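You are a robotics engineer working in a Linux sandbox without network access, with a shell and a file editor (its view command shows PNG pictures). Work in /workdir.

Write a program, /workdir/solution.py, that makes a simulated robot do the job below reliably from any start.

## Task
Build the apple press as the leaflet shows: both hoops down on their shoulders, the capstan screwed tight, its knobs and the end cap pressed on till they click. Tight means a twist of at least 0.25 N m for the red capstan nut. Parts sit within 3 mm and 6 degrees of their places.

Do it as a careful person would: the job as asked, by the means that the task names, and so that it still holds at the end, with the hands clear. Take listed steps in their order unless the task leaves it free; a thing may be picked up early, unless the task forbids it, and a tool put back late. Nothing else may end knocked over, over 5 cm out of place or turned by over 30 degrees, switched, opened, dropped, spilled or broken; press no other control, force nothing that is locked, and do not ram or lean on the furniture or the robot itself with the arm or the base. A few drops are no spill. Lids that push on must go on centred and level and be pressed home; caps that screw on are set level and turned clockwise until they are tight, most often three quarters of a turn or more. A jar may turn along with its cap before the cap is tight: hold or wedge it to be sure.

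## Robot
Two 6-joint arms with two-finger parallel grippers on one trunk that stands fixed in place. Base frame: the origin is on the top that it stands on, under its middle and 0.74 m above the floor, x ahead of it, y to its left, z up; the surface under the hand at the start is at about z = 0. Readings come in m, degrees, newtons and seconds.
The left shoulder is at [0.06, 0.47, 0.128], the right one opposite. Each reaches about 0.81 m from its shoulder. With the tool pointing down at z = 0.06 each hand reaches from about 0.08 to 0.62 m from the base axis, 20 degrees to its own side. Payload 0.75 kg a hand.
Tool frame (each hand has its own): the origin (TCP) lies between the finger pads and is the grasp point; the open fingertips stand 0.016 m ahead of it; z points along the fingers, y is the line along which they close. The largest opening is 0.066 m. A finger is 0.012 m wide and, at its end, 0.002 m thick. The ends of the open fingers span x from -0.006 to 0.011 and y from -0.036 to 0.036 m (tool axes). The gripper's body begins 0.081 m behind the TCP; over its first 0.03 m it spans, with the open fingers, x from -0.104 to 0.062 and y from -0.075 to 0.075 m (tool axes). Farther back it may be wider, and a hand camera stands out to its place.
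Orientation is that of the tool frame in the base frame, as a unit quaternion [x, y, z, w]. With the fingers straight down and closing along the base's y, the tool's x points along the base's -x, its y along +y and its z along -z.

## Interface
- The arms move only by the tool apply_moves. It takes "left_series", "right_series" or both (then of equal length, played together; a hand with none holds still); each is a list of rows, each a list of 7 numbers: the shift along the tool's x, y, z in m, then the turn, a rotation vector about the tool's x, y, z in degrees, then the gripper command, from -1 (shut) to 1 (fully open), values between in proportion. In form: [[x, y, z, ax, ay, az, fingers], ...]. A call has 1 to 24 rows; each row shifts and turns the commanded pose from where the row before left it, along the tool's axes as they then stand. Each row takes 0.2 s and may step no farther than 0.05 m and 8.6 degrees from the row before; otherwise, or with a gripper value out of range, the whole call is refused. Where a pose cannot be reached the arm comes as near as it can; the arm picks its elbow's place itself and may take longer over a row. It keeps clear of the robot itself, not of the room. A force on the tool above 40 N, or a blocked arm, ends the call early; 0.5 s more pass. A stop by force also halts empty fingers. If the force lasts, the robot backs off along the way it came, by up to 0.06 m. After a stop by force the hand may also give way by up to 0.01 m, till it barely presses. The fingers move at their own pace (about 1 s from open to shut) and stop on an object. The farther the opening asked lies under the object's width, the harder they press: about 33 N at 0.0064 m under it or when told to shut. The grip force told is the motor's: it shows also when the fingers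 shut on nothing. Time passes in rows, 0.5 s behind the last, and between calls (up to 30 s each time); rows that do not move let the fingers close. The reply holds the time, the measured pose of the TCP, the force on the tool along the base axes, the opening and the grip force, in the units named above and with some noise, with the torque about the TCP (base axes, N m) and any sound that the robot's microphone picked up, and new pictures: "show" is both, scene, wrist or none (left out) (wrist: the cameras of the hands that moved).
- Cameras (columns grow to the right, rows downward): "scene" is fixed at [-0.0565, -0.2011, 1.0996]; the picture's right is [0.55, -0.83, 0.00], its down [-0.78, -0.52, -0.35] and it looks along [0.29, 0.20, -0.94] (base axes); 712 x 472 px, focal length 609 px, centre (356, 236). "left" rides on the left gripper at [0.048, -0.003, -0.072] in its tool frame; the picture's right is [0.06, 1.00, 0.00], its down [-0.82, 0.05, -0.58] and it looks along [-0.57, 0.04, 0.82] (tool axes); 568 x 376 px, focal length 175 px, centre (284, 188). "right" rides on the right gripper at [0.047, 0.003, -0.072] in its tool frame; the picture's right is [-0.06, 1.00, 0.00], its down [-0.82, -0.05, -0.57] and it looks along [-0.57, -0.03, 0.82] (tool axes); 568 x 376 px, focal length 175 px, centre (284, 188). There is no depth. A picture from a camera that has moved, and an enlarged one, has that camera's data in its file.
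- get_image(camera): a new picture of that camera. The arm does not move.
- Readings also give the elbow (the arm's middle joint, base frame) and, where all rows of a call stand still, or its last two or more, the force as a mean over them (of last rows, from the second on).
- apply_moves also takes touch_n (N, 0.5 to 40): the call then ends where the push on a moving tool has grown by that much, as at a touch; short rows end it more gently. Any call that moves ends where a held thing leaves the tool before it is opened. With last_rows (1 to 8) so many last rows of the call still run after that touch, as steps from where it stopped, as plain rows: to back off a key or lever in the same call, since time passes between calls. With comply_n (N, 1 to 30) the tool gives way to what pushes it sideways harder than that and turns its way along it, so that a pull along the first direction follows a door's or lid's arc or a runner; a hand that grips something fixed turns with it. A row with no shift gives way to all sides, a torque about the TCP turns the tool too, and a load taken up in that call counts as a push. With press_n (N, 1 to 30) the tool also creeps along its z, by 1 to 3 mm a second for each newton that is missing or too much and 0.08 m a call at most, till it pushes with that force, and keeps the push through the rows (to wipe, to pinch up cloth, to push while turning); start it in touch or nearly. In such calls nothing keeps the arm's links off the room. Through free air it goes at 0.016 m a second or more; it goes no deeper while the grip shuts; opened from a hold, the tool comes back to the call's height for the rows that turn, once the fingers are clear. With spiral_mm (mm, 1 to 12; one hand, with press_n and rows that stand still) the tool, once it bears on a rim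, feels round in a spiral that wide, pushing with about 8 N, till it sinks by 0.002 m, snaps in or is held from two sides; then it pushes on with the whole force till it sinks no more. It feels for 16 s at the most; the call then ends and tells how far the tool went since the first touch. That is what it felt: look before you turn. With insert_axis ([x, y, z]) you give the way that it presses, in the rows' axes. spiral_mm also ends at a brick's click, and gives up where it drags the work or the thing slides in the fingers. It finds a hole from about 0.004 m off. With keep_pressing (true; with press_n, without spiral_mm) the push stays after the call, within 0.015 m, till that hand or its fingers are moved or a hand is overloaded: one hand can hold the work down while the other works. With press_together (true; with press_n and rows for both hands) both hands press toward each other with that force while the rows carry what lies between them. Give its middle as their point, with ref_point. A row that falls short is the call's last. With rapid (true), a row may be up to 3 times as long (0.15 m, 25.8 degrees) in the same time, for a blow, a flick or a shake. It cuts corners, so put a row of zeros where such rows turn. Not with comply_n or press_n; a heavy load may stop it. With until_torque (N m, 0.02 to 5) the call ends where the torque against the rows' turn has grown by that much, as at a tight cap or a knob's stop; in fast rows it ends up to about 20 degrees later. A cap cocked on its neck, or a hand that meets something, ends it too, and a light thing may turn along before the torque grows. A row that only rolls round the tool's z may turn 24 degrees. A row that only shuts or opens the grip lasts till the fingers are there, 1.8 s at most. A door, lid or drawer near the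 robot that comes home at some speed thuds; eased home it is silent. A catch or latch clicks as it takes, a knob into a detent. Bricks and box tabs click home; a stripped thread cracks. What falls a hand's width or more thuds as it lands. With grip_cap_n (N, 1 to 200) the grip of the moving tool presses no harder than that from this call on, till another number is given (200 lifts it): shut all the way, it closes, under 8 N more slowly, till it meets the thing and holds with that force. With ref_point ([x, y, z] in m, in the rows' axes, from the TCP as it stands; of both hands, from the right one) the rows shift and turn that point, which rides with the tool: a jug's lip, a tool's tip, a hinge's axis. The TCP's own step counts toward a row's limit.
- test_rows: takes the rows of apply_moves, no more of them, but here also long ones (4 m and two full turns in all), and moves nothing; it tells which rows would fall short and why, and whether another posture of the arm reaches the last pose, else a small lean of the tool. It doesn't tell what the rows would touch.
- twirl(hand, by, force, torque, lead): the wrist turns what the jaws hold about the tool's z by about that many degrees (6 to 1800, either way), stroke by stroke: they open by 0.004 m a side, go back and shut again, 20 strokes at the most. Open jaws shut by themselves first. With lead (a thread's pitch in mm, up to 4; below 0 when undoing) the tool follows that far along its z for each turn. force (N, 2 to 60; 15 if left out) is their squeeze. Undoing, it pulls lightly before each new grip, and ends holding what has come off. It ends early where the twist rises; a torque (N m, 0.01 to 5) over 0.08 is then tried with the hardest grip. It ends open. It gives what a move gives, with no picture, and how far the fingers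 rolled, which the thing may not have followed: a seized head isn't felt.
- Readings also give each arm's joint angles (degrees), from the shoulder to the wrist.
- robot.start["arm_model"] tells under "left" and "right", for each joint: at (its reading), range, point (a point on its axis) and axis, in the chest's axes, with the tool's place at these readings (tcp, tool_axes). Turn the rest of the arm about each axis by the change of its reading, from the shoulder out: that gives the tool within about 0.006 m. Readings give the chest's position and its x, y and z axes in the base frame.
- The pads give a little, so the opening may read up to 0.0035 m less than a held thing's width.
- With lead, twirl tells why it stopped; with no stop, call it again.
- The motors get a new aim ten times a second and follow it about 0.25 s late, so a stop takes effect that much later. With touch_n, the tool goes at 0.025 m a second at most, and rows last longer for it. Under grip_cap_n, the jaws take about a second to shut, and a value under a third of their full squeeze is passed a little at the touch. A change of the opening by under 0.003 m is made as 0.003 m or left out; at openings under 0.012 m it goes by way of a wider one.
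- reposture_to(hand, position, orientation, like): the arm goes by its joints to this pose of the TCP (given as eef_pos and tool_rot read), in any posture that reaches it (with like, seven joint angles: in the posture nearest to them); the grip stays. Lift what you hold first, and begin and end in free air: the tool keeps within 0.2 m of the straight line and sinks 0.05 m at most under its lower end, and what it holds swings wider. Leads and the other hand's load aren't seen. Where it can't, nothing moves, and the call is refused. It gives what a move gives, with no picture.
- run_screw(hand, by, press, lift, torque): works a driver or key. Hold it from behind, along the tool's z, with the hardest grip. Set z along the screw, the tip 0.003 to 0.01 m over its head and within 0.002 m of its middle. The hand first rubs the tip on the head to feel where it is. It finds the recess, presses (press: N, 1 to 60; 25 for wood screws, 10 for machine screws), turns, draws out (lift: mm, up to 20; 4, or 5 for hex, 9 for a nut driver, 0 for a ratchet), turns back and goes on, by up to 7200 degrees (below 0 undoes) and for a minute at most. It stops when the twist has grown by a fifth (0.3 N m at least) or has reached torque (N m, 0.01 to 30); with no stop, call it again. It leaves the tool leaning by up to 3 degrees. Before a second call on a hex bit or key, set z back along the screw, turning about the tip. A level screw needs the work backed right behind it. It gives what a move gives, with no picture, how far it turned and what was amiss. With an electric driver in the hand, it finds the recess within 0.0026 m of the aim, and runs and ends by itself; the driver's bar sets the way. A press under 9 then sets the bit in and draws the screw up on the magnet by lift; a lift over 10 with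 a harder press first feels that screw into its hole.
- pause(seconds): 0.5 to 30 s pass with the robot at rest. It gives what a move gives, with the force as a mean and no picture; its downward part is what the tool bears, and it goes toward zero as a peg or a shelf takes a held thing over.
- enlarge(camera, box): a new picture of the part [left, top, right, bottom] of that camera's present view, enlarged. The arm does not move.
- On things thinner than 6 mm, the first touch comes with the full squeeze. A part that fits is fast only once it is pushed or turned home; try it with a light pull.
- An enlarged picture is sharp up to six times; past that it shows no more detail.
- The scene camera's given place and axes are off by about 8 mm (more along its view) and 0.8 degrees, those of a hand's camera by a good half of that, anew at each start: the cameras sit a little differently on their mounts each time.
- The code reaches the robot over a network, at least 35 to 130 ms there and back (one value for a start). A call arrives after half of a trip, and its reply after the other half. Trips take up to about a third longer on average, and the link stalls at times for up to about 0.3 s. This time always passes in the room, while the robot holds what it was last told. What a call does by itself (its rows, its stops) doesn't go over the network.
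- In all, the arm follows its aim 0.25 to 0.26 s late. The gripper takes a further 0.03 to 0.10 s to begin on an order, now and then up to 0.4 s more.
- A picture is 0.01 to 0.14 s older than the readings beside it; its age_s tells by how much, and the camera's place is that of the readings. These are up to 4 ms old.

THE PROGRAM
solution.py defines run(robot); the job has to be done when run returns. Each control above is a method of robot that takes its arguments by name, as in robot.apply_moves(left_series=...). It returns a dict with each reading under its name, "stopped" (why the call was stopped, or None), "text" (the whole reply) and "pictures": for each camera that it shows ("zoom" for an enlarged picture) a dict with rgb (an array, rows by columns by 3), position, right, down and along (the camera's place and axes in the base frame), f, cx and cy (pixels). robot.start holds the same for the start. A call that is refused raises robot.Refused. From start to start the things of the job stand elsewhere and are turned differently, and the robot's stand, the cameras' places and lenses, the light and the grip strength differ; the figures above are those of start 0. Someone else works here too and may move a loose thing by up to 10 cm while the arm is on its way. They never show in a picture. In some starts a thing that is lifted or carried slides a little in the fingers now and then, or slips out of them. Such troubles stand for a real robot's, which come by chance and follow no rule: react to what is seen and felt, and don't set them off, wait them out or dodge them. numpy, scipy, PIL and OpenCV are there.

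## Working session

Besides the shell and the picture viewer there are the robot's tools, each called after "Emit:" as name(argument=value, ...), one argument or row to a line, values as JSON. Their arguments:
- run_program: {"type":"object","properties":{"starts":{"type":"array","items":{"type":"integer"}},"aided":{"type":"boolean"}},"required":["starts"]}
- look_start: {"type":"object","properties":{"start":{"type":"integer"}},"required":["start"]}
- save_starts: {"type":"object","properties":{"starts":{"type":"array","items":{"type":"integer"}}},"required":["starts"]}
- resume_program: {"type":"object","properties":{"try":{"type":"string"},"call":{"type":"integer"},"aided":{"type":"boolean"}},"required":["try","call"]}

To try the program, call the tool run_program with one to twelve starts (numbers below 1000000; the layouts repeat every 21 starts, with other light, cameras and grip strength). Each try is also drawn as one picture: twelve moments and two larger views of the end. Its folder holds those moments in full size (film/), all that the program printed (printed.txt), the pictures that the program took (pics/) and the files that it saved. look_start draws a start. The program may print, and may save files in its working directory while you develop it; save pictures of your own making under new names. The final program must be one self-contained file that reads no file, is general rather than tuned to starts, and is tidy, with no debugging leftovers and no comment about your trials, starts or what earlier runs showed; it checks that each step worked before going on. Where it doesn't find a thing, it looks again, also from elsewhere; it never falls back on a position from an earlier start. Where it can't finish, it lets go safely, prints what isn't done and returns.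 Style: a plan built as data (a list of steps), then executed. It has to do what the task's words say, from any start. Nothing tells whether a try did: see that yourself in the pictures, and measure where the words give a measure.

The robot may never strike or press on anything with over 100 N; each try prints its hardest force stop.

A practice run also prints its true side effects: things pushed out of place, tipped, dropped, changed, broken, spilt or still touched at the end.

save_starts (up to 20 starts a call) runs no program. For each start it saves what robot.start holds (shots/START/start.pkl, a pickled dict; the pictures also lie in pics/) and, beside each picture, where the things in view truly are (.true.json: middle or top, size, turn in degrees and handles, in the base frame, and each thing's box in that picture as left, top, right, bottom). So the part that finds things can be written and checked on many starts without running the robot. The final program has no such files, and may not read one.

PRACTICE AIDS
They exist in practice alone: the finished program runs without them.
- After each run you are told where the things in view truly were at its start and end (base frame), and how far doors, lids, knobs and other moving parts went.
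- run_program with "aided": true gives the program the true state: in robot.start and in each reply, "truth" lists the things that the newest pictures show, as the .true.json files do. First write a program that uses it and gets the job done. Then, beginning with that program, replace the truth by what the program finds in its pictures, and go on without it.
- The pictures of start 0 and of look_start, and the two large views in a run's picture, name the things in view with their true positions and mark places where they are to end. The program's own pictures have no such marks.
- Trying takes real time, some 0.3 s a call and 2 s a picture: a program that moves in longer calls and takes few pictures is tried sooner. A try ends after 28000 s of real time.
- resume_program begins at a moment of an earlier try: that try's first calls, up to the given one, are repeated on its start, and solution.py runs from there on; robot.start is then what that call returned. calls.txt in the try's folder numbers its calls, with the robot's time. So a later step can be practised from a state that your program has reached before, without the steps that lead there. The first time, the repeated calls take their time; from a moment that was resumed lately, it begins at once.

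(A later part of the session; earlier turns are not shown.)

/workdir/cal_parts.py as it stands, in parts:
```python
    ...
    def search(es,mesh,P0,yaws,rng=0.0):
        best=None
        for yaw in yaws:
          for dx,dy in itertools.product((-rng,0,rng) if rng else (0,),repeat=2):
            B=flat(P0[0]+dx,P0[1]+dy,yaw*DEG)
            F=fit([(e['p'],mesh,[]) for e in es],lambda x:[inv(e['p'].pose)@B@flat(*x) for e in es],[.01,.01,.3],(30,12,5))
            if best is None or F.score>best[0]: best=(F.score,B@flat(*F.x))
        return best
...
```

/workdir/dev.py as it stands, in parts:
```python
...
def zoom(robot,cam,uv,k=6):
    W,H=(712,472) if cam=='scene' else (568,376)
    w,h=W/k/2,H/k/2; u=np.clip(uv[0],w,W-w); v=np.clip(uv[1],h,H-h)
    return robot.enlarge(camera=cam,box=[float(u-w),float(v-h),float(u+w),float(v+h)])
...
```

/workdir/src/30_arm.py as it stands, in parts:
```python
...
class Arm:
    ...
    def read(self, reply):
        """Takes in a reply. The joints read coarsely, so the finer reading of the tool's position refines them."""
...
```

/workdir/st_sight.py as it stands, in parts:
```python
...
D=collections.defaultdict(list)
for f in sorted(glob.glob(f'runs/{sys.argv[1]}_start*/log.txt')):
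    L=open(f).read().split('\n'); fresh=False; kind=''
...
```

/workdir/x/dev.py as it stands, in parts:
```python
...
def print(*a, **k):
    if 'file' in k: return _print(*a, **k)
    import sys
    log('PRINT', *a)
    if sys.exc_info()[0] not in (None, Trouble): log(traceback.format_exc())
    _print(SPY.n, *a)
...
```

View /tmp/m040.png

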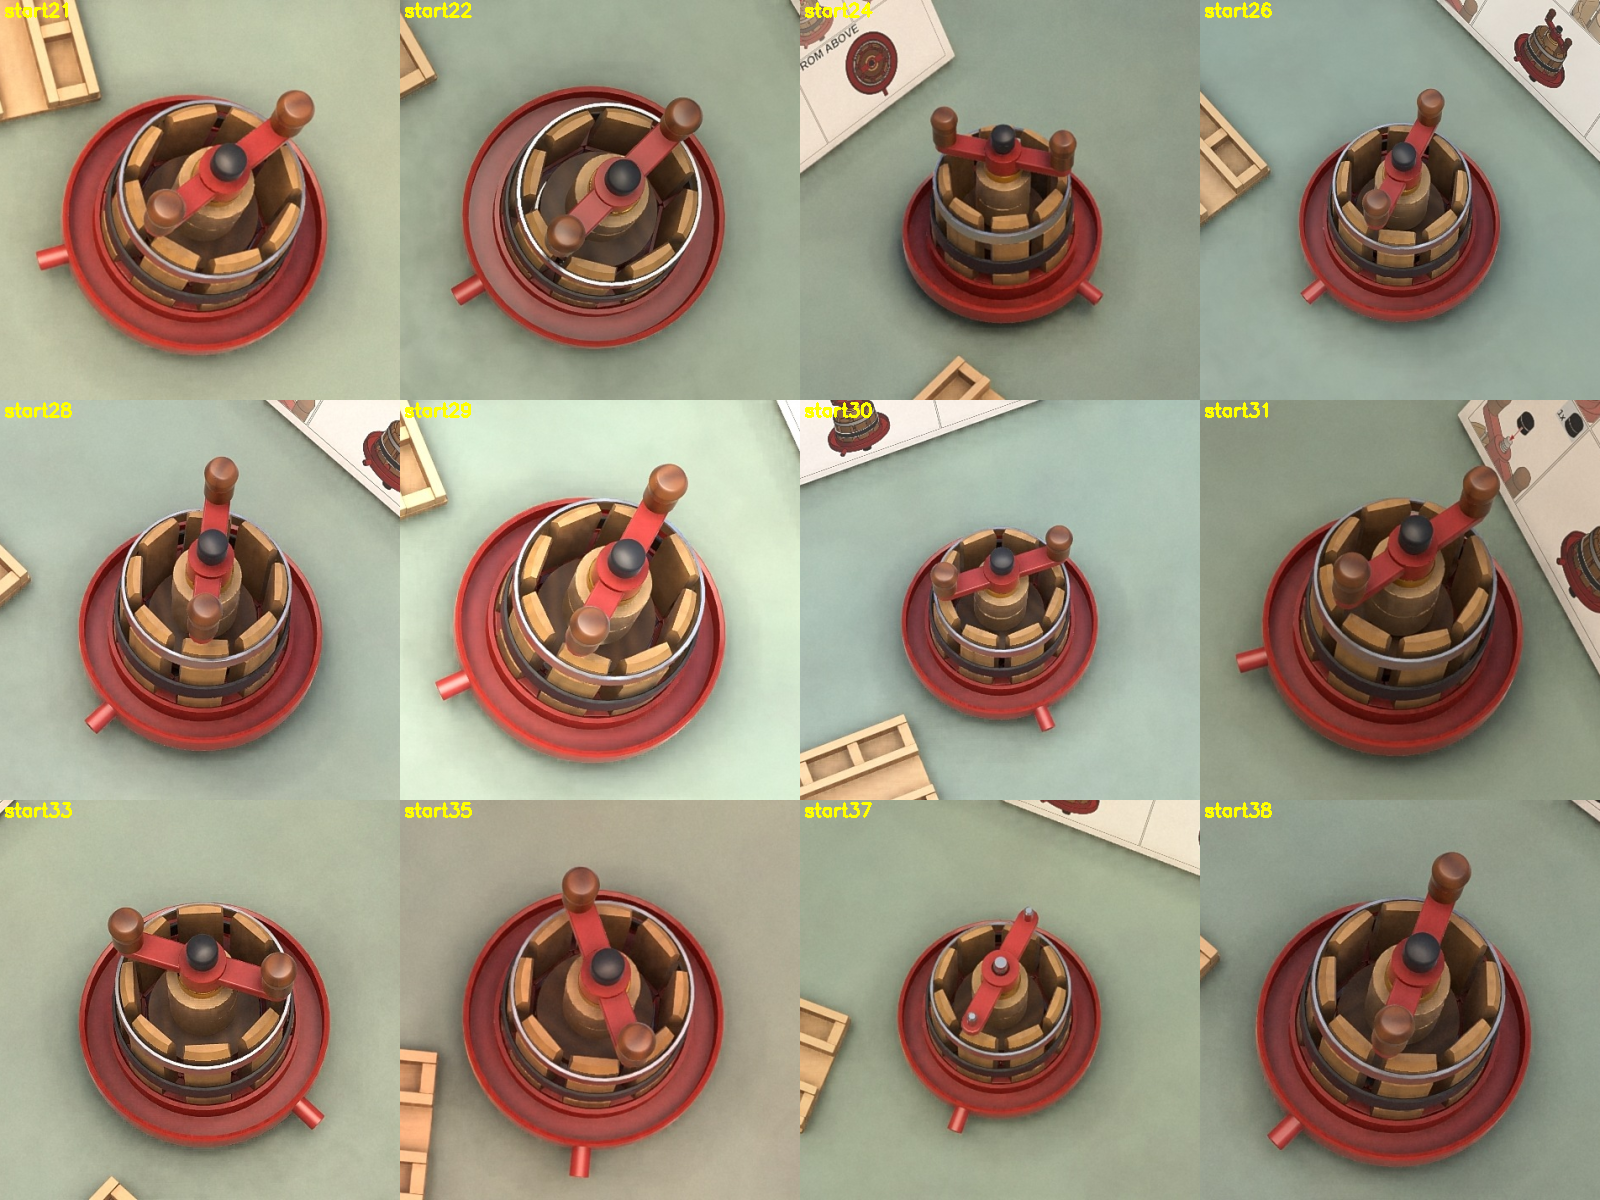

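Emit:
run_program(
  starts=[39,40,41,42,43,44,45,46,47,48,49,58],
  aided=false,
)

```text
start 39: the program ran to its end; ended at 1481 s after 807 calls; force stops 0; side effects: none; picture: runs/041_start39/film.png
truly, at the start (base frame, m): red press pan middle [0.347, -0.057, 0.086], turned -89.0 degrees; oak stave middle [0.377, 0.34, 0.049], turned -153.0 degrees; oak stave middle [0.472, 0.069, 0.049], turned 16.0 degrees; oak stave middle [0.179, -0.079, 0.049], turned 173.0 degrees; oak stave middle [0.073, 0.107, 0.049], turned 77.0 degrees; oak stave middle [0.109, 0.016, 0.049], turned -161.0 degrees; oak stave middle [0.201, 0.052, 0.049], turned -150.0 degrees; oak stave middle [0.166, 0.342, 0.049], turned -26.0 degrees; oak stave middle [0.148, 0.2, 0.049], turned -177.0 degrees; steel drain plate middle [0.271, -0.272, 0.009], turned 125.0 degrees; black hoop middle [0.302, -0.459, 0.009], turned 178.0 degrees; silver hoop middle [0.403, 0.22, 0.007], turned -84.0 degrees; wooden press plate middle [0.48, -0.219, 0.014], turned 102.0 degrees; round beech block middle [0.616, 0.222, 0.014], turned 91.0 degrees; round beech block middle [0.537, 0.201, 0.014], turned -59.0 degrees; brass thrust washer middle [0.385, -0.228, 0.005], turned -138.0 degrees
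truly, at the end (base frame, m): red press pan middle [0.347, -0.056, 0.086], turned -89.0 degrees; oak stave middle [0.318, -0.018, 0.075], turned 46.0 degrees; oak stave middle [0.396, -0.016, 0.075], turned -44.0 degrees; oak stave middle [0.413, -0.055, 0.075], turned -90.0 degrees; oak stave middle [0.356, -0.001, 0.075], turned 1.0 degrees; oak stave middle [0.397, -0.095, 0.075], turned -134.0 degrees; oak stave middle [0.358, -0.112, 0.075], turned -179.0 degrees; oak stave middle [0.319, -0.096, 0.075], turned 134.0 degrees; oak stave middle [0.303, -0.057, 0.075], turned 91.0 degrees; steel drain plate middle [0.358, -0.057, 0.035], turned -171.0 degrees; black hoop middle [0.359, -0.057, 0.067], turned -179.0 degrees; silver hoop middle [0.357, -0.055, 0.107], turned -37.0 degrees; wooden press plate middle [0.358, -0.056, 0.058], turned 161.0 degrees; round beech block middle [0.358, -0.056, 0.086], turned 33.0 degrees; round beech block middle [0.357, -0.056, 0.114], turned -104.0 degrees; brass thrust washer middle [0.358, -0.056, 0.132], turned -39.0 degrees
The press is built.

start 40: the program ran to its end; ended at 1489 s after 837 calls; force stops 0; side effects: none; picture: runs/041_start40/film.png
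truly, at the start (base frame, m): red press pan middle [0.342, -0.041, 0.086], turned -90.0 degrees; oak stave middle [0.139, 0.041, 0.049], turned 29.0 degrees; oak stave middle [0.389, 0.126, 0.049], turned 155.0 degrees; oak stave middle [0.114, -0.005, 0.049], turned 4.0 degrees; oak stave middle [0.501, -0.05, 0.049], turned 130.0 degrees; oak stave middle [0.334, 0.095, 0.049], turned -25.0 degrees; oak stave middle [0.132, 0.181, 0.049], turned -1.0 degrees; oak stave middle [0.311, 0.341, 0.049], turned 113.0 degrees; oak stave middle [0.195, 0.372, 0.049], turned -150.0 degrees; steel drain plate middle [0.232, -0.215, 0.009], turned -72.0 degrees; black hoop middle [0.235, -0.37, 0.009], turned -101.0 degrees; silver hoop middle [0.462, 0.371, 0.007], turned -149.0 degrees; wooden press plate middle [0.351, -0.224, 0.014], turned -106.0 degrees; round beech block middle [0.452, 0.21, 0.014], turned -36.0 degrees; round beech block middle [0.515, 0.031, 0.014], turned 4.0 degrees; brass thrust washer middle [0.095, -0.163, 0.005], turned -145.0 degrees
truly, at the end (base frame, m): red press pan middle [0.342, -0.041, 0.086], turned -90.0 degrees; oak stave middle [0.391, -0.08, 0.075], turned -135.0 degrees; oak stave middle [0.313, -0.001, 0.075], turned 45.0 degrees; oak stave middle [0.352, -0.096, 0.075], turned 180.0 degrees; oak stave middle [0.391, -0.002, 0.075], turned -45.0 degrees; oak stave middle [0.352, 0.015, 0.075], turned 0.0 degrees; oak stave middle [0.408, -0.041, 0.075], turned -90.0 degrees; oak stave middle [0.297, -0.04, 0.075], turned 90.0 degrees; oak stave middle [0.313, -0.08, 0.075], turned 135.0 degrees; steel drain plate middle [0.352, -0.04, 0.035], turned -12.0 degrees; black hoop middle [0.352, -0.041, 0.067], turned -128.0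 degrees; silver hoop middle [0.351, -0.04, 0.107], turned 107.0 degrees; wooden press plate middle [0.352, -0.04, 0.058], turned -47.0 degrees; round beech block middle [0.352, -0.041, 0.114], turned -7.0 degrees; round beech block middle [0.351, -0.04, 0.086], turned -8.0 degrees; brass thrust washer middle [0.353, -0.041, 0.132], turned 135.0 degrees
silver hoop: the silver hoop slipped out of the fingers
The press is built.

start 41: the program ran to its end; ended at 1638 s after 920 calls; force stops 0; side effects: none; picture: runs/041_start41/film.png
truly, at the start (base frame, m): red press pan middle [0.399, -0.035, 0.086], turned -98.0 degrees; oak stave middle [0.105, 0.149, 0.049], turned -176.0 degrees; oak stave middle [0.189, -0.004, 0.049], turned -65.0 degrees; oak stave middle [0.241, -0.05, 0.049], turned -105.0 degrees; oak stave middle [0.21, 0.061, 0.049], turned -144.0 degrees; oak stave middle [0.244, 0.004, 0.049], turned 100.0 degrees; oak stave middle [0.499, 0.206, 0.049], turned 48.0 degrees; oak stave middle [0.105, 0.315, 0.049], turned -62.0 degrees; oak stave middle [0.157, 0.115, 0.049], turned 92.0 degrees; steel drain plate middle [0.198, -0.166, 0.009], turned -82.0 degrees; black hoop middle [0.309, -0.444, 0.009], turned 170.0 degrees; silver hoop middle [0.515, 0.323, 0.007], turned -6.0 degrees; wooden press plate middle [0.357, -0.246, 0.014], turned -62.0 degrees; round beech block middle [0.358, 0.113, 0.014], turned -80.0 degrees; round beech block middle [0.46, 0.142, 0.014], turned -77.0 degrees; brass thrust washer middle [0.48, -0.268, 0.005], turned -146.0 degrees
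truly, at the end (base frame, m): red press pan middle [0.399, -0.035, 0.086], turned -98.0 degrees; oak stave middle [0.365, -0.07, 0.075], turned 128.0 degrees; oak stave middle [0.464, -0.044, 0.075], turned -98.0 degrees; oak stave middle [0.443, -0.08, 0.075], turned -143.0 degrees; oak stave middle [0.402, -0.091, 0.075], turned 172.0 degrees; oak stave middle [0.355, -0.028, 0.075], turned 82.0 degrees; oak stave middle [0.417, 0.019, 0.075], turned -8.0 degrees; oak stave middle [0.453, -0.003, 0.075], turned -53.0 degrees; oak stave middle [0.376, 0.008, 0.075], turned 37.0 degrees; steel drain plate middle [0.409, -0.036, 0.035], turned -74.0 degrees; black hoop middle [0.41, -0.037, 0.067], turned 151.0 degrees; silver hoop middle [0.41, -0.035, 0.107], turned 0.0 degrees; wooden press plate middle [0.409, -0.036, 0.058], turned -108.0 degrees; round beech block middle [0.409, -0.036, 0.114], turned -128.0 degrees; round beech block middle [0.41, -0.036, 0.086], turned -128.0 degrees; brass thrust washer middle [0.409, -0.036, 0.132], turned -85.0 degrees
The press is built.

start 42: the program ran to its end; ended at 1596 s after 834 calls; force stops 0; side effects: none; picture: runs/041_start42/film.png
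truly, at the start (base frame, m): red press pan middle [0.336, -0.022, 0.086], turned -89.0 degrees; oak stave middle [0.291, 0.377, 0.049], turned -13.0 degrees; oak stave middle [0.496, 0.286, 0.049], turned 32.0 degrees; oak stave middle [0.088, 0.23, 0.049], turned -15.0 degrees; oak stave middle [0.067, 0.296, 0.049], turned -106.0 degrees; oak stave middle [0.506, 0.059, 0.049], turned -46.0 degrees; oak stave middle [0.443, 0.221, 0.049], turned 20.0 degrees; oak stave middle [0.437, 0.367, 0.049], turned -173.0 degrees; oak stave middle [0.089, 0.177, 0.049], turned 21.0 degrees; steel drain plate middle [0.392, -0.188, 0.009], turned -73.0 degrees; black hoop middle [0.193, -0.344, 0.009], turned -8.0 degrees; silver hoop middle [0.601, 0.279, 0.007], turned 1.0 degrees; wooden press plate middle [0.164, 0.034, 0.014], turned -90.0 degrees; round beech block middle [0.399, 0.153, 0.014], turned -130.0 degrees; round beech block middle [0.52, 0.153, 0.014], turned 174.0 degrees; brass thrust washer middle [0.316, -0.403, 0.005], turned -103.0 degrees
truly, at the end (base frame, m): red press pan middle [0.336, -0.022, 0.086], turned -89.0 degrees; oak stave middle [0.386, -0.061, 0.075], turned -135.0 degrees; oak stave middle [0.402, -0.021, 0.075], turned -89.0 degrees; oak stave middle [0.291, -0.023, 0.075], turned 91.0 degrees; oak stave middle [0.386, 0.018, 0.075], turned -45.0 degrees; oak stave middle [0.346, 0.033, 0.075], turned 1.0 degrees; oak stave middle [0.308, -0.061, 0.075], turned 136.0 degrees; oak stave middle [0.308, 0.017, 0.075], turned 46.0 degrees; oak stave middle [0.347, -0.077, 0.075], turned -179.0 degrees; steel drain plate middle [0.346, -0.022, 0.035], turned -12.0 degrees; black hoop middle [0.347, -0.022, 0.067], turned -38.0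 degrees; silver hoop middle [0.346, -0.021, 0.107], turned 15.0 degrees; wooden press plate middle [0.346, -0.021, 0.058], turned -33.0 degrees; round beech block middle [0.346, -0.022, 0.114], turned -161.0 degrees; round beech block middle [0.347, -0.022, 0.086], turned 124.0 degrees; brass thrust washer middle [0.347, -0.022, 0.132], turned -120.0 degrees
The press is built.

start 43: the program ran to its end; ended at 1532 s after 838 calls; force stops 0; side effects: none; picture: runs/041_start43/film.png
truly, at the start (base frame, m): red press pan middle [0.345, -0.04, 0.086], turned -90.0 degrees; oak stave middle [0.547, 0.325, 0.049], turned -148.0 degrees; oak stave middle [0.364, 0.126, 0.049], turned -125.0 degrees; oak stave middle [0.121, 0.12, 0.049], turned 62.0 degrees; oak stave middle [0.45, -0.113, 0.016], turned 159.0 degrees; oak stave middle [0.354, 0.409, 0.049], turned -1.0 degrees; oak stave middle [0.261, 0.237, 0.057], turned -122.0 degrees; oak stave middle [0.158, -0.114, 0.049], turned -173.0 degrees; oak stave middle [0.125, 0.266, 0.049], turned 2.0 degrees; steel drain plate middle [0.147, -0.208, 0.009], turned 159.0 degrees; black hoop middle [0.292, -0.43, 0.009], turned -42.0 degrees; silver hoop middle [0.407, 0.243, 0.007], turned -97.0 degrees; wooden press plate middle [0.401, -0.207, 0.014], turned -87.0 degrees; round beech block middle [0.051, 0.132, 0.014], turned -35.0 degrees; round beech block middle [0.522, -0.004, 0.014], turned -178.0 degrees; brass thrust washer middle [0.51, -0.078, 0.005], turned -17.0 degrees
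truly, at the end (base frame, m): red press pan middle [0.345, -0.04, 0.086], turned -90.0 degrees; oak stave middle [0.3, -0.04, 0.075], turned 90.0 degrees; oak stave middle [0.394, -0.079, 0.075], turned -135.0 degrees; oak stave middle [0.316, 0.0, 0.075], turned 45.0 degrees; oak stave middle [0.394, -0.001, 0.075], turned -45.0 degrees; oak stave middle [0.355, 0.016, 0.075], turned 0.0 degrees; oak stave middle [0.411, -0.04, 0.075], turned -90.0 degrees; oak stave middle [0.355, -0.095, 0.075], turned 180.0 degrees; oak stave middle [0.316, -0.079, 0.075], turned 135.0 degrees; steel drain plate middle [0.355, -0.04, 0.035], turned 89.0 degrees; black hoop middle [0.355, -0.04, 0.067], turned -40.0 degrees; silver hoop middle [0.356, -0.039, 0.107], turned -52.0 degrees; wooden press plate middle [0.355, -0.04, 0.058], turned -117.0 degrees; round beech block middle [0.356, -0.04, 0.086], turned -117.0 degrees; round beech block middle [0.355, -0.039, 0.114], turned -161.0 degrees; brass thrust washer middle [0.355, -0.039, 0.132], turned 42.0 degrees
washer: the washer slipped out of the fingers
The press is built.

start 44: the program ran to its end; ended at 1541 s after 847 calls; force stops 0; side effects: none; picture: runs/041_start44/film.png
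truly, at the start (base frame, m): red press pan middle [0.345, 0.06, 0.086], turned -90.0 degrees; oak stave middle [0.341, 0.466, 0.049], turned -133.0 degrees; oak stave middle [0.423, 0.41, 0.049], turned 31.0 degrees; oak stave middle [0.522, 0.177, 0.049], turned -155.0 degrees; oak stave middle [0.191, 0.078, 0.049], turned -27.0 degrees; oak stave middle [0.061, 0.222, 0.049], turned 118.0 degrees; oak stave middle [0.218, 0.498, 0.049], turned 41.0 degrees; oak stave middle [0.09, 0.0, 0.049], turned 117.0 degrees; oak stave middle [0.357, 0.342, 0.049], turned -180.0 degrees; steel drain plate middle [0.217, -0.116, 0.009], turned -72.0 degrees; black hoop middle [0.307, -0.354, 0.009], turned -143.0 degrees; silver hoop middle [0.46, 0.279, 0.007], turned 83.0 degrees; wooden press plate middle [0.375, -0.191, 0.014], turned 109.0 degrees; round beech block middle [0.141, 0.177, 0.014], turned 33.0 degrees; round beech block middle [0.517, 0.002, 0.014], turned -174.0 degrees; brass thrust washer middle [0.333, -0.074, 0.005], turned -32.0 degrees
truly, at the end (base frame, m): red press pan middle [0.345, 0.06, 0.086], turned -90.0 degrees; oak stave middle [0.394, 0.099, 0.075], turned -45.0 degrees; oak stave middle [0.394, 0.02, 0.075], turned -135.0 degrees; oak stave middle [0.355, 0.004, 0.075], turned 180.0 degrees; oak stave middle [0.41, 0.06, 0.075], turned -91.0 degrees; oak stave middle [0.3, 0.06, 0.075], turned 90.0 degrees; oak stave middle [0.355, 0.115, 0.075], turned 0.0 degrees; oak stave middle [0.316, 0.099, 0.075], turned 45.0 degrees; oak stave middle [0.316, 0.021, 0.075], turned 135.0 degrees; steel drain plate middle [0.355, 0.06, 0.035], turned -56.0 degrees; black hoop middle [0.355, 0.06, 0.067], turned -156.0 degrees; silver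 hoop middle [0.355, 0.059, 0.107], turned 83.0 degrees; wooden press plate middle [0.355, 0.06, 0.058], turned -158.0 degrees; round beech block middle [0.355, 0.06, 0.086], turned 73.0 degrees; round beech block middle [0.355, 0.06, 0.114], turned 170.0 degrees; brass thrust washer middle [0.355, 0.059, 0.132], turned -62.0 degrees
stave 1: the stave slipped out of the fingers
first knob: the capstan does not show where it was
The press is built.

start 45: the program ran to its end; ended at 1619 s after 843 calls; force stops 0; side effects: none; picture: runs/041_start45/film.png
truly, at the start (base frame, m): red press pan middle [0.353, 0.02, 0.086], turned -87.0 degrees; oak stave middle [0.449, 0.16, 0.049], turned -39.0 degrees; oak stave middle [0.206, 0.086, 0.049], turned 49.0 degrees; oak stave middle [0.134, 0.113, 0.049], turned -152.0 degrees; oak stave middle [0.141, -0.143, 0.049], turned -85.0 degrees; oak stave middle [0.498, 0.203, 0.049], turned 85.0 degrees; oak stave middle [0.46, 0.26, 0.049], turned -93.0 degrees; oak stave middle [0.069, 0.149, 0.049], turned 82.0 degrees; oak stave middle [0.404, 0.27, 0.049], turned -77.0 degrees; steel drain plate middle [0.113, -0.017, 0.009], turned 20.0 degrees; black hoop middle [0.213, -0.32, 0.009], turned 162.0 degrees; silver hoop middle [0.445, 0.399, 0.007], turned -40.0 degrees; wooden press plate middle [0.435, -0.139, 0.014], turned -85.0 degrees; round beech block middle [0.37, 0.165, 0.014], turned -81.0 degrees; round beech block middle [0.504, 0.043, 0.014], turned -82.0 degrees; brass thrust washer middle [0.142, -0.2, 0.005], turned 88.0 degrees
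truly, at the end (base frame, m): red press pan middle [0.353, 0.02, 0.086], turned -87.0 degrees; oak stave middle [0.4, 0.061, 0.075], turned -42.0 degrees; oak stave middle [0.308, 0.018, 0.075], turned 93.0 degrees; oak stave middle [0.404, -0.017, 0.075], turned -132.0 degrees; oak stave middle [0.366, -0.034, 0.075], turned -177.0 degrees; oak stave middle [0.326, -0.02, 0.075], turned 137.0 degrees; oak stave middle [0.419, 0.023, 0.075], turned -87.0 degrees; oak stave middle [0.322, 0.058, 0.075], turned 48.0 degrees; oak stave middle [0.36, 0.076, 0.075], turned 2.0 degrees; steel drain plate middle [0.363, 0.021, 0.035], turned 82.0 degrees; black hoop middle [0.363, 0.02, 0.067], turned 122.0 degrees; silver hoop middle [0.364, 0.021, 0.107], turned -66.0 degrees; wooden press plate middle [0.363, 0.021, 0.058], turned -97.0 degrees; round beech block middle [0.363, 0.021, 0.114], turned -64.0 degrees; round beech block middle [0.363, 0.021, 0.086], turned -36.0 degrees; brass thrust washer middle [0.363, 0.021, 0.132], turned 134.0 degrees
The press is built.

start 46: the program ran to its end; ended at 1578 s after 855 calls; force stops 0; side effects: none; picture: runs/041_start46/film.png
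truly, at the start (base frame, m): red press pan middle [0.345, 0.01, 0.086], turned -90.0 degrees; oak stave middle [0.022, 0.102, 0.049], turned -141.0 degrees; oak stave middle [0.436, 0.432, 0.049], turned 138.0 degrees; oak stave middle [0.15, -0.025, 0.049], turned 89.0 degrees; oak stave middle [0.206, 0.067, 0.049], turned 64.0 degrees; oak stave middle [0.115, 0.072, 0.049], turned 31.0 degrees; oak stave middle [0.435, 0.196, 0.049], turned -164.0 degrees; oak stave middle [0.219, 0.383, 0.049], turned 170.0 degrees; oak stave middle [0.109, 0.123, 0.049], turned -141.0 degrees; steel drain plate middle [0.435, -0.23, 0.009], turned -96.0 degrees; black hoop middle [0.163, -0.301, 0.009], turned 145.0 degrees; silver hoop middle [0.427, 0.301, 0.007], turned -92.0 degrees; wooden press plate middle [0.312, -0.159, 0.014], turned 3.0 degrees; round beech block middle [0.343, 0.442, 0.014], turned 85.0 degrees; round beech block middle [0.493, -0.052, 0.014], turned -20.0 degrees; brass thrust washer middle [0.491, 0.2, 0.005], turned -7.0 degrees
truly, at the end (base frame, m): red press pan middle [0.345, 0.01, 0.086], turned -90.0 degrees; oak stave middle [0.355, 0.065, 0.075], turned 0.0 degrees; oak stave middle [0.394, 0.049, 0.075], turned -45.0 degrees; oak stave middle [0.3, 0.01, 0.075], turned 90.0 degrees; oak stave middle [0.316, 0.05, 0.075], turned 46.0 degrees; oak stave middle [0.41, 0.01, 0.075], turned -90.0 degrees; oak stave middle [0.355, -0.045, 0.075], turned 180.0 degrees; oak stave middle [0.316, -0.029, 0.075], turned 135.0 degrees; oak stave middle [0.394, -0.029, 0.075], turned -135.0 degrees; steel drain plate middle [0.356, 0.01, 0.035], turned -36.0 degrees; black hoop middle [0.355, 0.011, 0.067], turned -172.0 degrees; silver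 hoop middle [0.354, 0.01, 0.107], turned -126.0 degrees; wooden press plate middle [0.355, 0.01, 0.058], turned 65.0 degrees; round beech block middle [0.354, 0.01, 0.114], turned -2.0 degrees; round beech block middle [0.355, 0.01, 0.086], turned -33.0 degrees; brass thrust washer middle [0.355, 0.01, 0.132], turned -60.0 degrees
The press is built.

start 47: the program ran to its end; ended at 1574 s after 898 calls; force stops 0; side effects: none; picture: runs/041_start47/film.png
truly, at the start (base frame, m): red press pan middle [0.351, 0.061, 0.086], turned -91.0 degrees; oak stave middle [0.066, 0.17, 0.049], turned -60.0 degrees; oak stave middle [0.458, 0.472, 0.049], turned 52.0 degrees; oak stave middle [0.219, 0.27, 0.057], turned -90.0 degrees; oak stave middle [0.133, 0.265, 0.049], turned -114.0 degrees; oak stave middle [0.267, 0.495, 0.049], turned -50.0 degrees; oak stave middle [0.415, 0.22, 0.049], turned -7.0 degrees; oak stave middle [0.36, 0.201, 0.049], turned -160.0 degrees; oak stave middle [0.349, 0.485, 0.049], turned 44.0 degrees; steel drain plate middle [0.136, -0.069, 0.009], turned -33.0 degrees; black hoop middle [0.226, -0.354, 0.009], turned -92.0 degrees; silver hoop middle [0.428, 0.348, 0.007], turned -92.0 degrees; wooden press plate middle [0.27, -0.166, 0.014], turned 86.0 degrees; round beech block middle [0.032, 0.305, 0.014], turned 45.0 degrees; round beech block middle [0.495, 0.161, 0.014], turned -94.0 degrees; brass thrust washer middle [0.478, -0.119, 0.005], turned -126.0 degrees
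truly, at the end (base frame, m): red press pan middle [0.351, 0.061, 0.086], turned -91.0 degrees; oak stave middle [0.4, 0.022, 0.075], turned -136.0 degrees; oak stave middle [0.322, 0.023, 0.075], turned 134.0 degrees; oak stave middle [0.323, 0.101, 0.075], turned 45.0 degrees; oak stave middle [0.416, 0.06, 0.075], turned -91.0 degrees; oak stave middle [0.306, 0.062, 0.075], turned 89.0 degrees; oak stave middle [0.362, 0.117, 0.075], turned -1.0 degrees; oak stave middle [0.361, 0.006, 0.075], turned 179.0 degrees; oak stave middle [0.4, 0.1, 0.075], turned -46.0 degrees; steel drain plate middle [0.361, 0.061, 0.035], turned 27.0 degrees; black hoop middle [0.362, 0.061, 0.067], turned -32.0 degrees; silver hoop middle [0.36, 0.061, 0.107], turned -151.0 degrees; wooden press plate middle [0.361, 0.062, 0.058], turned 118.0 degrees; round beech block middle [0.361, 0.061, 0.086], turned 34.0 degrees; round beech block middle [0.361, 0.062, 0.114], turned -38.0 degrees; brass thrust washer middle [0.362, 0.061, 0.132], turned -61.0 degrees
stave 8: the stave slipped out of the fingers
lower block: the block slipped out of the fingers
capstan: the capstan slipped out of the fingers
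The press is built.

start 48: the program ran to its end; ended at 1495 s after 778 calls; force stops 0; side effects: none; picture: runs/041_start48/film.png
truly, at the start (base frame, m): red press pan middle [0.245, -0.04, 0.086], turned -90.0 degrees; oak stave middle [-0.051, 0.302, 0.049], turned -18.0 degrees; oak stave middle [0.04, 0.267, 0.049], turned -88.0 degrees; oak stave middle [0.055, 0.176, 0.049], turned -70.0 degrees; oak stave middle [0.263, 0.12, 0.049], turned -153.0 degrees; oak stave middle [0.308, 0.174, 0.049], turned 66.0 degrees; oak stave middle [0.153, 0.254, 0.057], turned -72.0 degrees; oak stave middle [0.406, 0.058, 0.049], turned 126.0 degrees; oak stave middle [0.409, -0.112, 0.049], turned -97.0 degrees; steel drain plate middle [0.145, -0.208, 0.009], turned -86.0 degrees; black hoop middle [0.265, -0.354, 0.009], turned 67.0 degrees; silver hoop middle [0.44, 0.287, 0.007], turned 37.0 degrees; wooden press plate middle [0.3, -0.204, 0.014], turned -86.0 degrees; round beech block middle [0.212, 0.349, 0.014], turned 116.0 degrees; round beech block middle [0.338, 0.101, 0.014], turned 140.0 degrees; brass thrust washer middle [0.1, -0.109, 0.005], turned 82.0 degrees
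truly, at the end (base frame, m): red press pan middle [0.245, -0.04, 0.086], turned -90.0 degrees; oak stave middle [0.2, -0.04, 0.075], turned 90.0 degrees; oak stave middle [0.31, -0.04, 0.075], turned -90.0 degrees; oak stave middle [0.255, -0.095, 0.075], turned -180.0 degrees; oak stave middle [0.294, -0.001, 0.075], turned -46.0 degrees; oak stave middle [0.215, -0.079, 0.075], turned 135.0 degrees; oak stave middle [0.255, 0.015, 0.075], turned 0.0 degrees; oak stave middle [0.216, -0.001, 0.075], turned 45.0 degrees; oak stave middle [0.294, -0.079, 0.075], turned -135.0 degrees; black hoop middle [0.256, -0.041, 0.067], turned 53.0 degrees; silver hoop middle [0.254, -0.04, 0.107], turned -7.0 degrees; wooden press plate middle [0.255, -0.039, 0.058], turned -90.0 degrees; round beech block middle [0.255, -0.04, 0.114], turned 164.0 degrees; round beech block middle [0.254, -0.04, 0.086], turned 69.0 degrees; brass thrust washer middle [0.256, -0.04, 0.132], turned 53.0 degrees; red capstan nut middle [0.255, -0.04, 0.153], turned -140.0 degrees
The press is built.

start 49: the program ran to its end; ended at 1465 s after 819 calls; force stops 0; side effects: none; picture: runs/041_start49/film.png
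truly, at the start (base frame, m): red press pan middle [0.357, -0.041, 0.086], turned -91.0 degrees; oak stave middle [0.158, 0.172, 0.049], turned -149.0 degrees; oak stave middle [0.114, 0.245, 0.049], turned 86.0 degrees; oak stave middle [0.137, -0.069, 0.049], turned 171.0 degrees; oak stave middle [0.069, 0.287, 0.049], turned 1.0 degrees; oak stave middle [0.424, 0.134, 0.049], turned -76.0 degrees; oak stave middle [0.007, 0.102, 0.049], turned 80.0 degrees; oak stave middle [0.17, 0.237, 0.049], turned 178.0 degrees; oak stave middle [0.213, -0.05, 0.049], turned -140.0 degrees; steel drain plate middle [0.123, 0.091, 0.009], turned -3.0 degrees; black hoop middle [0.271, -0.44, 0.009], turned 125.0 degrees; silver hoop middle [0.525, 0.258, 0.007], turned -2.0 degrees; wooden press plate middle [0.347, -0.229, 0.014], turned -88.0 degrees; round beech block middle [0.356, 0.14, 0.014], turned -80.0 degrees; round beech block middle [0.505, 0.106, 0.014], turned 136.0 degrees; brass thrust washer middle [0.201, -0.244, 0.005], turned 128.0 degrees
truly, at the end (base frame, m): red press pan middle [0.357, -0.041, 0.086], turned -91.0 degrees; oak stave middle [0.369, 0.014, 0.075], turned -1.0 degrees; oak stave middle [0.329, -0.001, 0.075], turned 44.0 degrees; oak stave middle [0.406, -0.081, 0.075], turned -136.0 degrees; oak stave middle [0.408, -0.003, 0.075], turned -46.0 degrees; oak stave middle [0.423, -0.042, 0.075], turned -91.0 degrees; oak stave middle [0.312, -0.04, 0.075], turned 89.0 degrees; oak stave middle [0.328, -0.079, 0.075], turned 134.0 degrees; oak stave middle [0.367, -0.096, 0.075], turned 178.0 degrees; steel drain plate middle [0.367, -0.042, 0.035], turned -7.0 degrees; black hoop middle [0.368, -0.04, 0.067], turned 142.0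 degrees; silver hoop middle [0.368, -0.04, 0.107], turned 13.0 degrees; wooden press plate middle [0.368, -0.042, 0.058], turned -120.0 degrees; round beech block middle [0.368, -0.041, 0.114], turned -121.0 degrees; round beech block middle [0.368, -0.041, 0.086], turned 101.0 degrees; brass thrust washer middle [0.367, -0.042, 0.132], turned 96.0 degrees
The press is built.

start 58: the program ran to its end; ended at 1582 s after 873 calls; force stops 0; side effects: none; picture: runs/041_start58/film.png
truly, at the start (base frame, m): red press pan middle [0.345, 0.01, 0.086], turned -90.0 degrees; oak stave middle [0.201, 0.025, 0.049], turned 47.0 degrees; oak stave middle [0.2, -0.031, 0.049], turned 94.0 degrees; oak stave middle [0.356, 0.219, 0.049], turned 70.0 degrees; oak stave middle [0.219, 0.17, 0.057], turned -90.0 degrees; oak stave middle [0.05, 0.132, 0.049], turned -60.0 degrees; oak stave middle [0.255, 0.413, 0.049], turned -171.0 degrees; oak stave middle [0.58, 0.262, 0.049], turned 12.0 degrees; oak stave middle [0.418, 0.141, 0.049], turned -129.0 degrees; steel drain plate middle [0.306, -0.195, 0.009], turned -66.0 degrees; black hoop middle [0.313, -0.349, 0.009], turned -176.0 degrees; silver hoop middle [0.383, 0.428, 0.007], turned -179.0 degrees; wooden press plate middle [0.502, -0.248, 0.014], turned -90.0 degrees; round beech block middle [0.507, 0.08, 0.014], turned -9.0 degrees; round beech block middle [0.423, 0.229, 0.014], turned -103.0 degrees; brass thrust washer middle [0.466, -0.148, 0.005], turned 148.0 degrees
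truly, at the end (base frame, m): red press pan middle [0.345, 0.01, 0.086], turned -90.0 degrees; oak stave middle [0.3, 0.01, 0.075], turned 90.0 degrees; oak stave middle [0.316, 0.049, 0.075], turned 45.0 degrees; oak stave middle [0.394, 0.049, 0.075], turned -45.0 degrees; oak stave middle [0.355, -0.045, 0.075], turned 180.0 degrees; oak stave middle [0.394, -0.029, 0.075], turned -135.0 degrees; oak stave middle [0.316, -0.029, 0.075], turned 134.0 degrees; oak stave middle [0.355, 0.066, 0.075], turned 1.0 degrees; oak stave middle [0.41, 0.01, 0.075], turned -90.0 degrees; steel drain plate middle [0.355, 0.009, 0.035], turned -11.0 degrees; black hoop middle [0.356, 0.01, 0.067], turned 158.0 degrees; silver hoop middle [0.354, 0.01, 0.107], turned 83.0 degrees; wooden press plate middle [0.355, 0.01, 0.058], turned -99.0 degrees; round beech block middle [0.355, 0.01, 0.086], turned -30.0 degrees; round beech block middle [0.354, 0.01, 0.114], turned -151.0 degrees; brass thrust washer middle [0.355, 0.01, 0.132], turned 177.0 degrees
The press is built.
```

```bash
cd /workdir; ls runs/041_start39 runs/041_start39/film; ls runs/041_start39/pics | tail -5; tail -n 30 runs/041_start39/calls.txt | cut -c1-260; grep -c -i "snap" runs/041_start*/calls.txt
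```

```text
runs/041_start39:
calls.txt
film
film.png
pics
printed.txt
solution.py

runs/041_start39/film:
00_0s.png
01_49s.png
02_88s.png
03_157s.png
04_226s.png
05_359s.png
06_501s.png
07_727s.png
08_852s.png
09_1052s.png
10_1232s.png
11_1481s.png
840_zoom.png
852_zoom.json
852_zoom.png
855_zoom.json
855_zoom.png
778 1434.4 s apply_moves
779 1434.5 s enlarge
780 1436.2 s apply_moves
781 1436.2 s enlarge
782 1437.9 s apply_moves
783 1439.3 s apply_moves
784 1440.7 s apply_moves
785 1442.1 s apply_moves
786 1443.5 s apply_moves
787 1444.6 s apply_moves
788 1449.8 s apply_moves
789 1450.6 s apply_moves
790 1451.6 s apply_moves
791 1454.0 s apply_moves
792 1454.0 s enlarge
793 1456.0 s reposture_to
794 1458.1 s apply_moves
795 1458.2 s enlarge
796 1461.3 s apply_moves
797 1462.8 s apply_moves
798 1464.2 s apply_moves
799 1465.2 s apply_moves
800 1467.0 s apply_moves
801 1468.8 s apply_moves
802 1470.5 s apply_moves
803 1471.9 s apply_moves
804 1474.1 s apply_moves
805 1475.0 s reposture_to
806 1475.9 s reposture_to
807 1480.9 s apply_moves
runs/041_start39/calls.txt:0
runs/041_start40/calls.txt:0
runs/041_start41/calls.txt:0
runs/041_start42/calls.txt:0
runs/041_start43/calls.txt:0
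runs/041_start44/calls.txt:0
runs/041_start45/calls.txt:0
runs/041_start46/calls.txt:0
runs/041_start47/calls.txt:0
runs/041_start48/calls.txt:0
runs/041_start49/calls.txt:0
runs/041_start58/calls.txt:0
```

View /workdir/runs/041_start44/film.png

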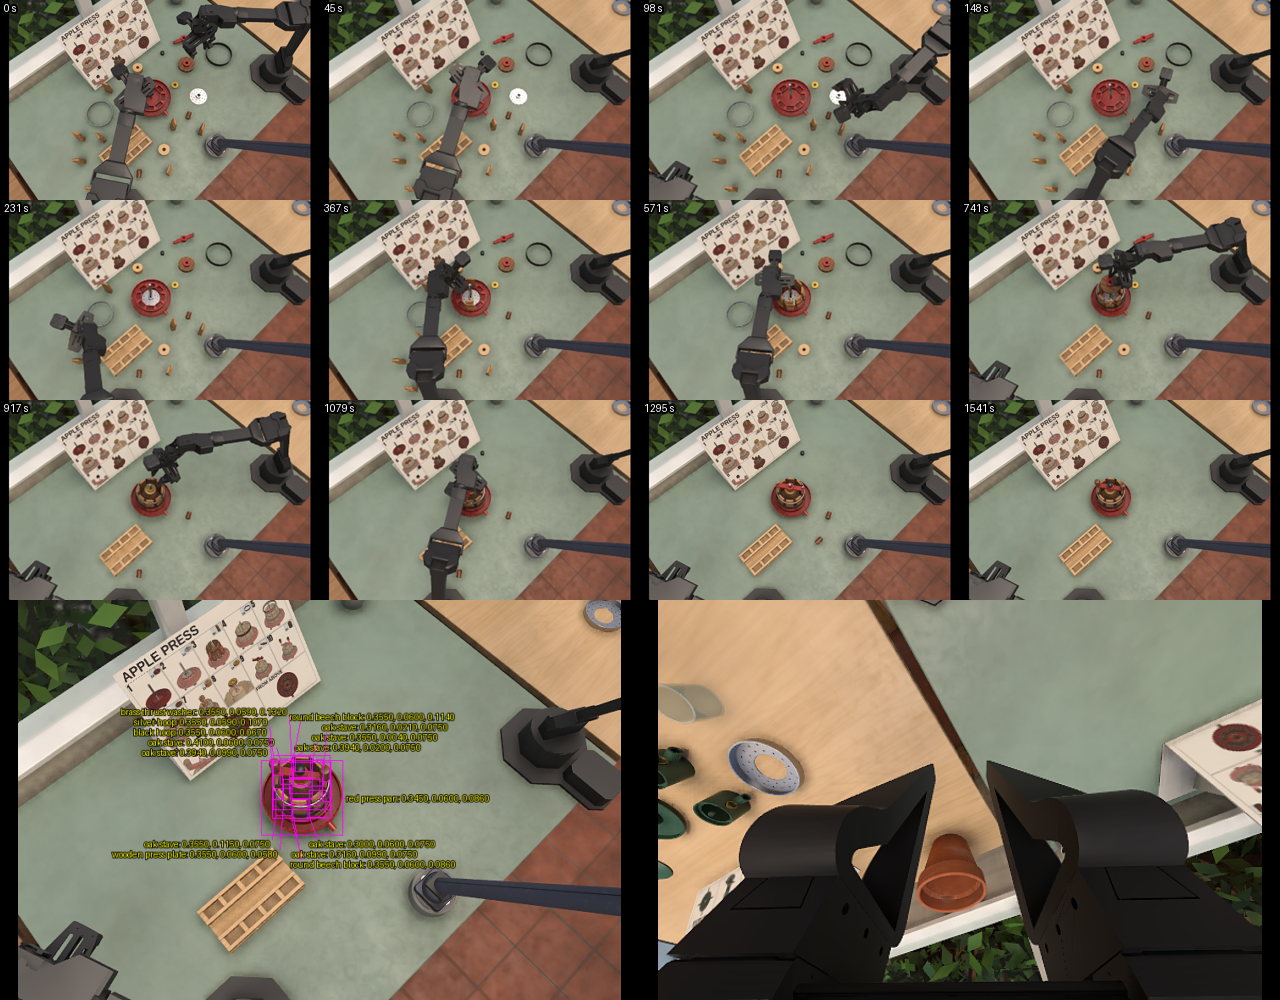

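```bash
cd /workdir; cat > endm.py <<'EOF'
import glob,cv2,numpy as np,sys,json
# end frames (cropped round the press) and the last hand picture of each try of a run
tiles=[]
for d in sorted(glob.glob(f'runs/{sys.argv[1]}_start*')):
    im=cv2.imread(sorted(glob.glob(d+'/film/*.png'))[-1]); f=np.log(im.astype(np.float32)+4)
    red=((f[...,2]-f[...,1]>.6)&(f[...,0]-f[...,1]>-.15)).astype(np.float32); red[:,int(.8*im.shape[1]):]=0; red[int(.8*im.shape[0]):]=0
    x,y=cv2.minMaxLoc(cv2.GaussianBlur(red,(0,0),22))[3]; h=62
    a=cv2.resize(cv2.getRectSubPix(im,(2*h,2*h),(x,y-12)),(260,260),interpolation=cv2.INTER_CUBIC)
    b=cv2.imread(sorted(glob.glob(d+'/pics/*zoom.png'),key=lambda s:int(s.split('/')[-1].split('_')[0]))[-1]); H,W=b.shape[:2]
    b=cv2.resize(b[:,(W-H)//2:(W+H)//2],(260,260),interpolation=cv2.INTER_AREA)
    t=np.hstack([a,b]); cv2.putText(t,d.split('_')[-1],(4,16),0,.6,(0,255,255),2); tiles.append(t)
while len(tiles)%3: tiles.append(0*tiles[0])
cv2.imwrite('/tmp/end.png',np.vstack([np.hstack(tiles[i:i+3]) for i in range(0,len(tiles),3)]))
EOF
python3 endm.py 041
python3 - <<'EOF'
import glob,re,numpy as np
for d in sorted(glob.glob('/workdir/runs/036_start*')+glob.glob('/workdir/runs/040_start*')):
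    L=open(d+'/log.txt').read().split('\n')
    idx=[i for i,l in enumerate(L) if 'until_torque' in l]
    if not idx: continue
    i=idx[-1]; T=[];Q=[]
    for l in L[i:i+400]:
        if 'examine' in l: break
        m=re.search(r'n=(\d+).*T=\[([^\]]*)\]',l)
        if m: T.append(float(m.group(2).split()[2]))
        m=re.search(r' at \[([^\]]*)\]',l)
        if m: Q.append(float(m.group(1).split()[5]))
    free=[float(re.search(r'T=\[([^\]]*)\]',L[j]).group(1).split()[2]) for j in idx[:-1]]
    print(d[-11:],'free %.2f'%np.median(free),'spin',Q[0],Q[-2],' '.join('%.2f'%t for t in T))
EOF
```

```text
036_start16 free 0.12 spin 70.0 78.0 -0.05 0.47 0.36 0.48 0.53 0.68 0.61 0.66 0.97 0.97 1.10 0.02 -0.01 -0.01
036_start17 free 0.12 spin 29.0 75.0 -0.12 0.40 0.55 0.64 0.59 0.55 0.51 0.47 0.44 0.49 0.41 0.35 0.38 0.30 0.37 0.33 0.31 0.24 0.16 0.17 0.12 0.24 0.38 0.46 0.40 0.47 0.72 0.75 0.81 0.93 0.97 1.06 0.09 0.02 -0.02
036_start18 free 0.10 spin -108.0 -99.0 -0.43 0.14 0.42 0.66 0.68 0.74 0.86 0.85 0.98 0.06 -0.01 -0.02
036_start19 free 0.11 spin -124.0 -111.0 -0.14 0.38 0.47 0.50 0.57 0.59 0.71 0.73 0.75 0.86 0.92 0.07 0.03 0.01
036_start20 free 0.12 spin 58.0 73.0 -0.26 0.38 0.47 0.51 0.55 0.55 0.52 0.64 0.67 0.72 0.86 0.85 0.88 0.05 -0.03 0.00
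036_start23 free 0.11 spin -115.0 -125.0 -0.11 0.46 0.41 0.51 0.91 0.91 1.02 1.19 1.19 1.34 0.07 -0.02 0.03
036_start25 free 0.11 spin 34.0 76.0 -0.28 0.36 0.52 0.55 0.61 0.49 0.47 0.48 0.45 0.36 0.37 0.35 0.35 0.30 0.31 0.23 0.23 0.23 0.08 0.14 0.15 0.07 0.21 0.47 0.55 0.69 0.70 0.88 0.87 0.99 1.07 0.05 -0.08 0.03
036_start27 free 0.12 spin 22.0 71.0 -0.13 0.44 0.49 0.36 0.60 0.43 0.51 0.46 0.39 0.45 0.41 0.37 0.31 0.35 0.30 0.33 0.22 0.19 0.26 0.20 0.13 0.17 0.12 0.25 0.30 0.40 0.38 0.70 0.76 0.85 0.84 1.01 1.09 0.09 -0.02 0.08
036_start32 free 0.11 spin 75.0 82.0 -0.31 0.37 0.57 0.70 0.63 0.83 0.73 0.82 0.93 0.01 0.00 -0.01
036_start34 free 0.12 spin 39.0 32.0 -0.51 0.31 0.75 0.81 0.91 0.99 1.10 1.19 0.09 -0.01 0.00
036_start36 free 0.10 spin 62.0 28.0 -0.10 0.54 0.63 0.60 0.61 0.56 0.49 0.35 0.42 0.39 0.35 0.34 0.30 0.30 0.26 0.27 0.19 0.17 0.06 0.07 0.10 0.01 0.36 0.79 1.15 1.55 0.42 0.81 1.44 0.31 0.79 1.38 0.10 0.76 1.14 1.57 0.47 0.94 1.43 0.08 0.01 0.02
040_start21 free 0.12 spin 65.0 74.0 0.09 0.41 0.70 0.76 0.82 0.93 1.00 1.10 0.35 -0.03 -0.04 -0.05
040_start22 free 0.11 spin 36.0 50.0 -0.43 0.36 0.35 0.52 0.55 0.55 0.64 0.65 0.65 0.63 0.63 0.64 -0.10 -0.06 -0.06 -0.09
040_start24 free 0.12 spin 33.0 72.0 -0.27 0.43 0.43 0.47 0.46 0.43 0.47 0.35 0.42 0.31 0.36 0.33 0.32 0.28 0.29 0.25 0.25 0.23 0.12 0.16 0.36 0.51 0.49 0.56 0.64 0.64 0.67 0.91 0.85 1.00 0.33 0.02 -0.04 0.07
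040_start26 free 0.08 spin -132.0 -140.0 -0.17 0.48 0.69 0.75 0.84 0.90 1.02 1.11 -0.03 0.00 0.01 0.03
040_start28 free 0.12 spin 50.0 63.0 -0.21 0.47 0.59 0.55 0.63 0.68 0.70 0.78 0.82 0.91 0.32 0.00 0.05 0.04
040_start29 free 0.12 spin 43.0 50.0 -0.32 0.28 0.76 0.87 0.96 1.01 1.14 1.18 -0.01 -0.08 -0.01 0.01
040_start30 free 0.12 spin 120.0 104.0 -0.08 0.37 0.39 0.40 0.52 0.53 0.57 0.58 0.68 0.74 0.81 0.86 0.95 0.29 0.03 0.02 -0.01
040_start31 free 0.09 spin 42.0 32.0 -0.24 0.56 0.73 0.78 0.83 0.89 1.00 1.06 0.07 -0.05 0.01 -0.02
040_start33 free 0.11 spin 21.0 69.0 -0.19 0.45 0.53 0.55 0.58 0.57 0.53 0.54 0.44 0.44 0.44 0.38 0.38 0.40 0.36 0.34 0.26 0.26 0.20 0.21 0.16 0.07 0.11 0.10 0.12 0.21 0.42 0.68 0.72 0.78 0.83 0.91 0.98 0.17 -0.01 -0.02 0.01
040_start35 free 0.11 spin -126.0 -135.0 -0.34 0.37 0.69 0.77 0.77 0.84 0.92 1.04 0.02 -0.07 0.00 0.03
040_start37 free 0.11 spin 89.0 -0.0 0.13 -0.04 -0.02 -0.03 -0.03 0.00 0.02 -0.08 0.05
040_start38 free 0.11 spin -119.0 -109.0 -0.42 0.35 0.57 0.66 0.70 0.71 0.82 0.92 0.99 -0.18 -0.05 0.03 0.00
```

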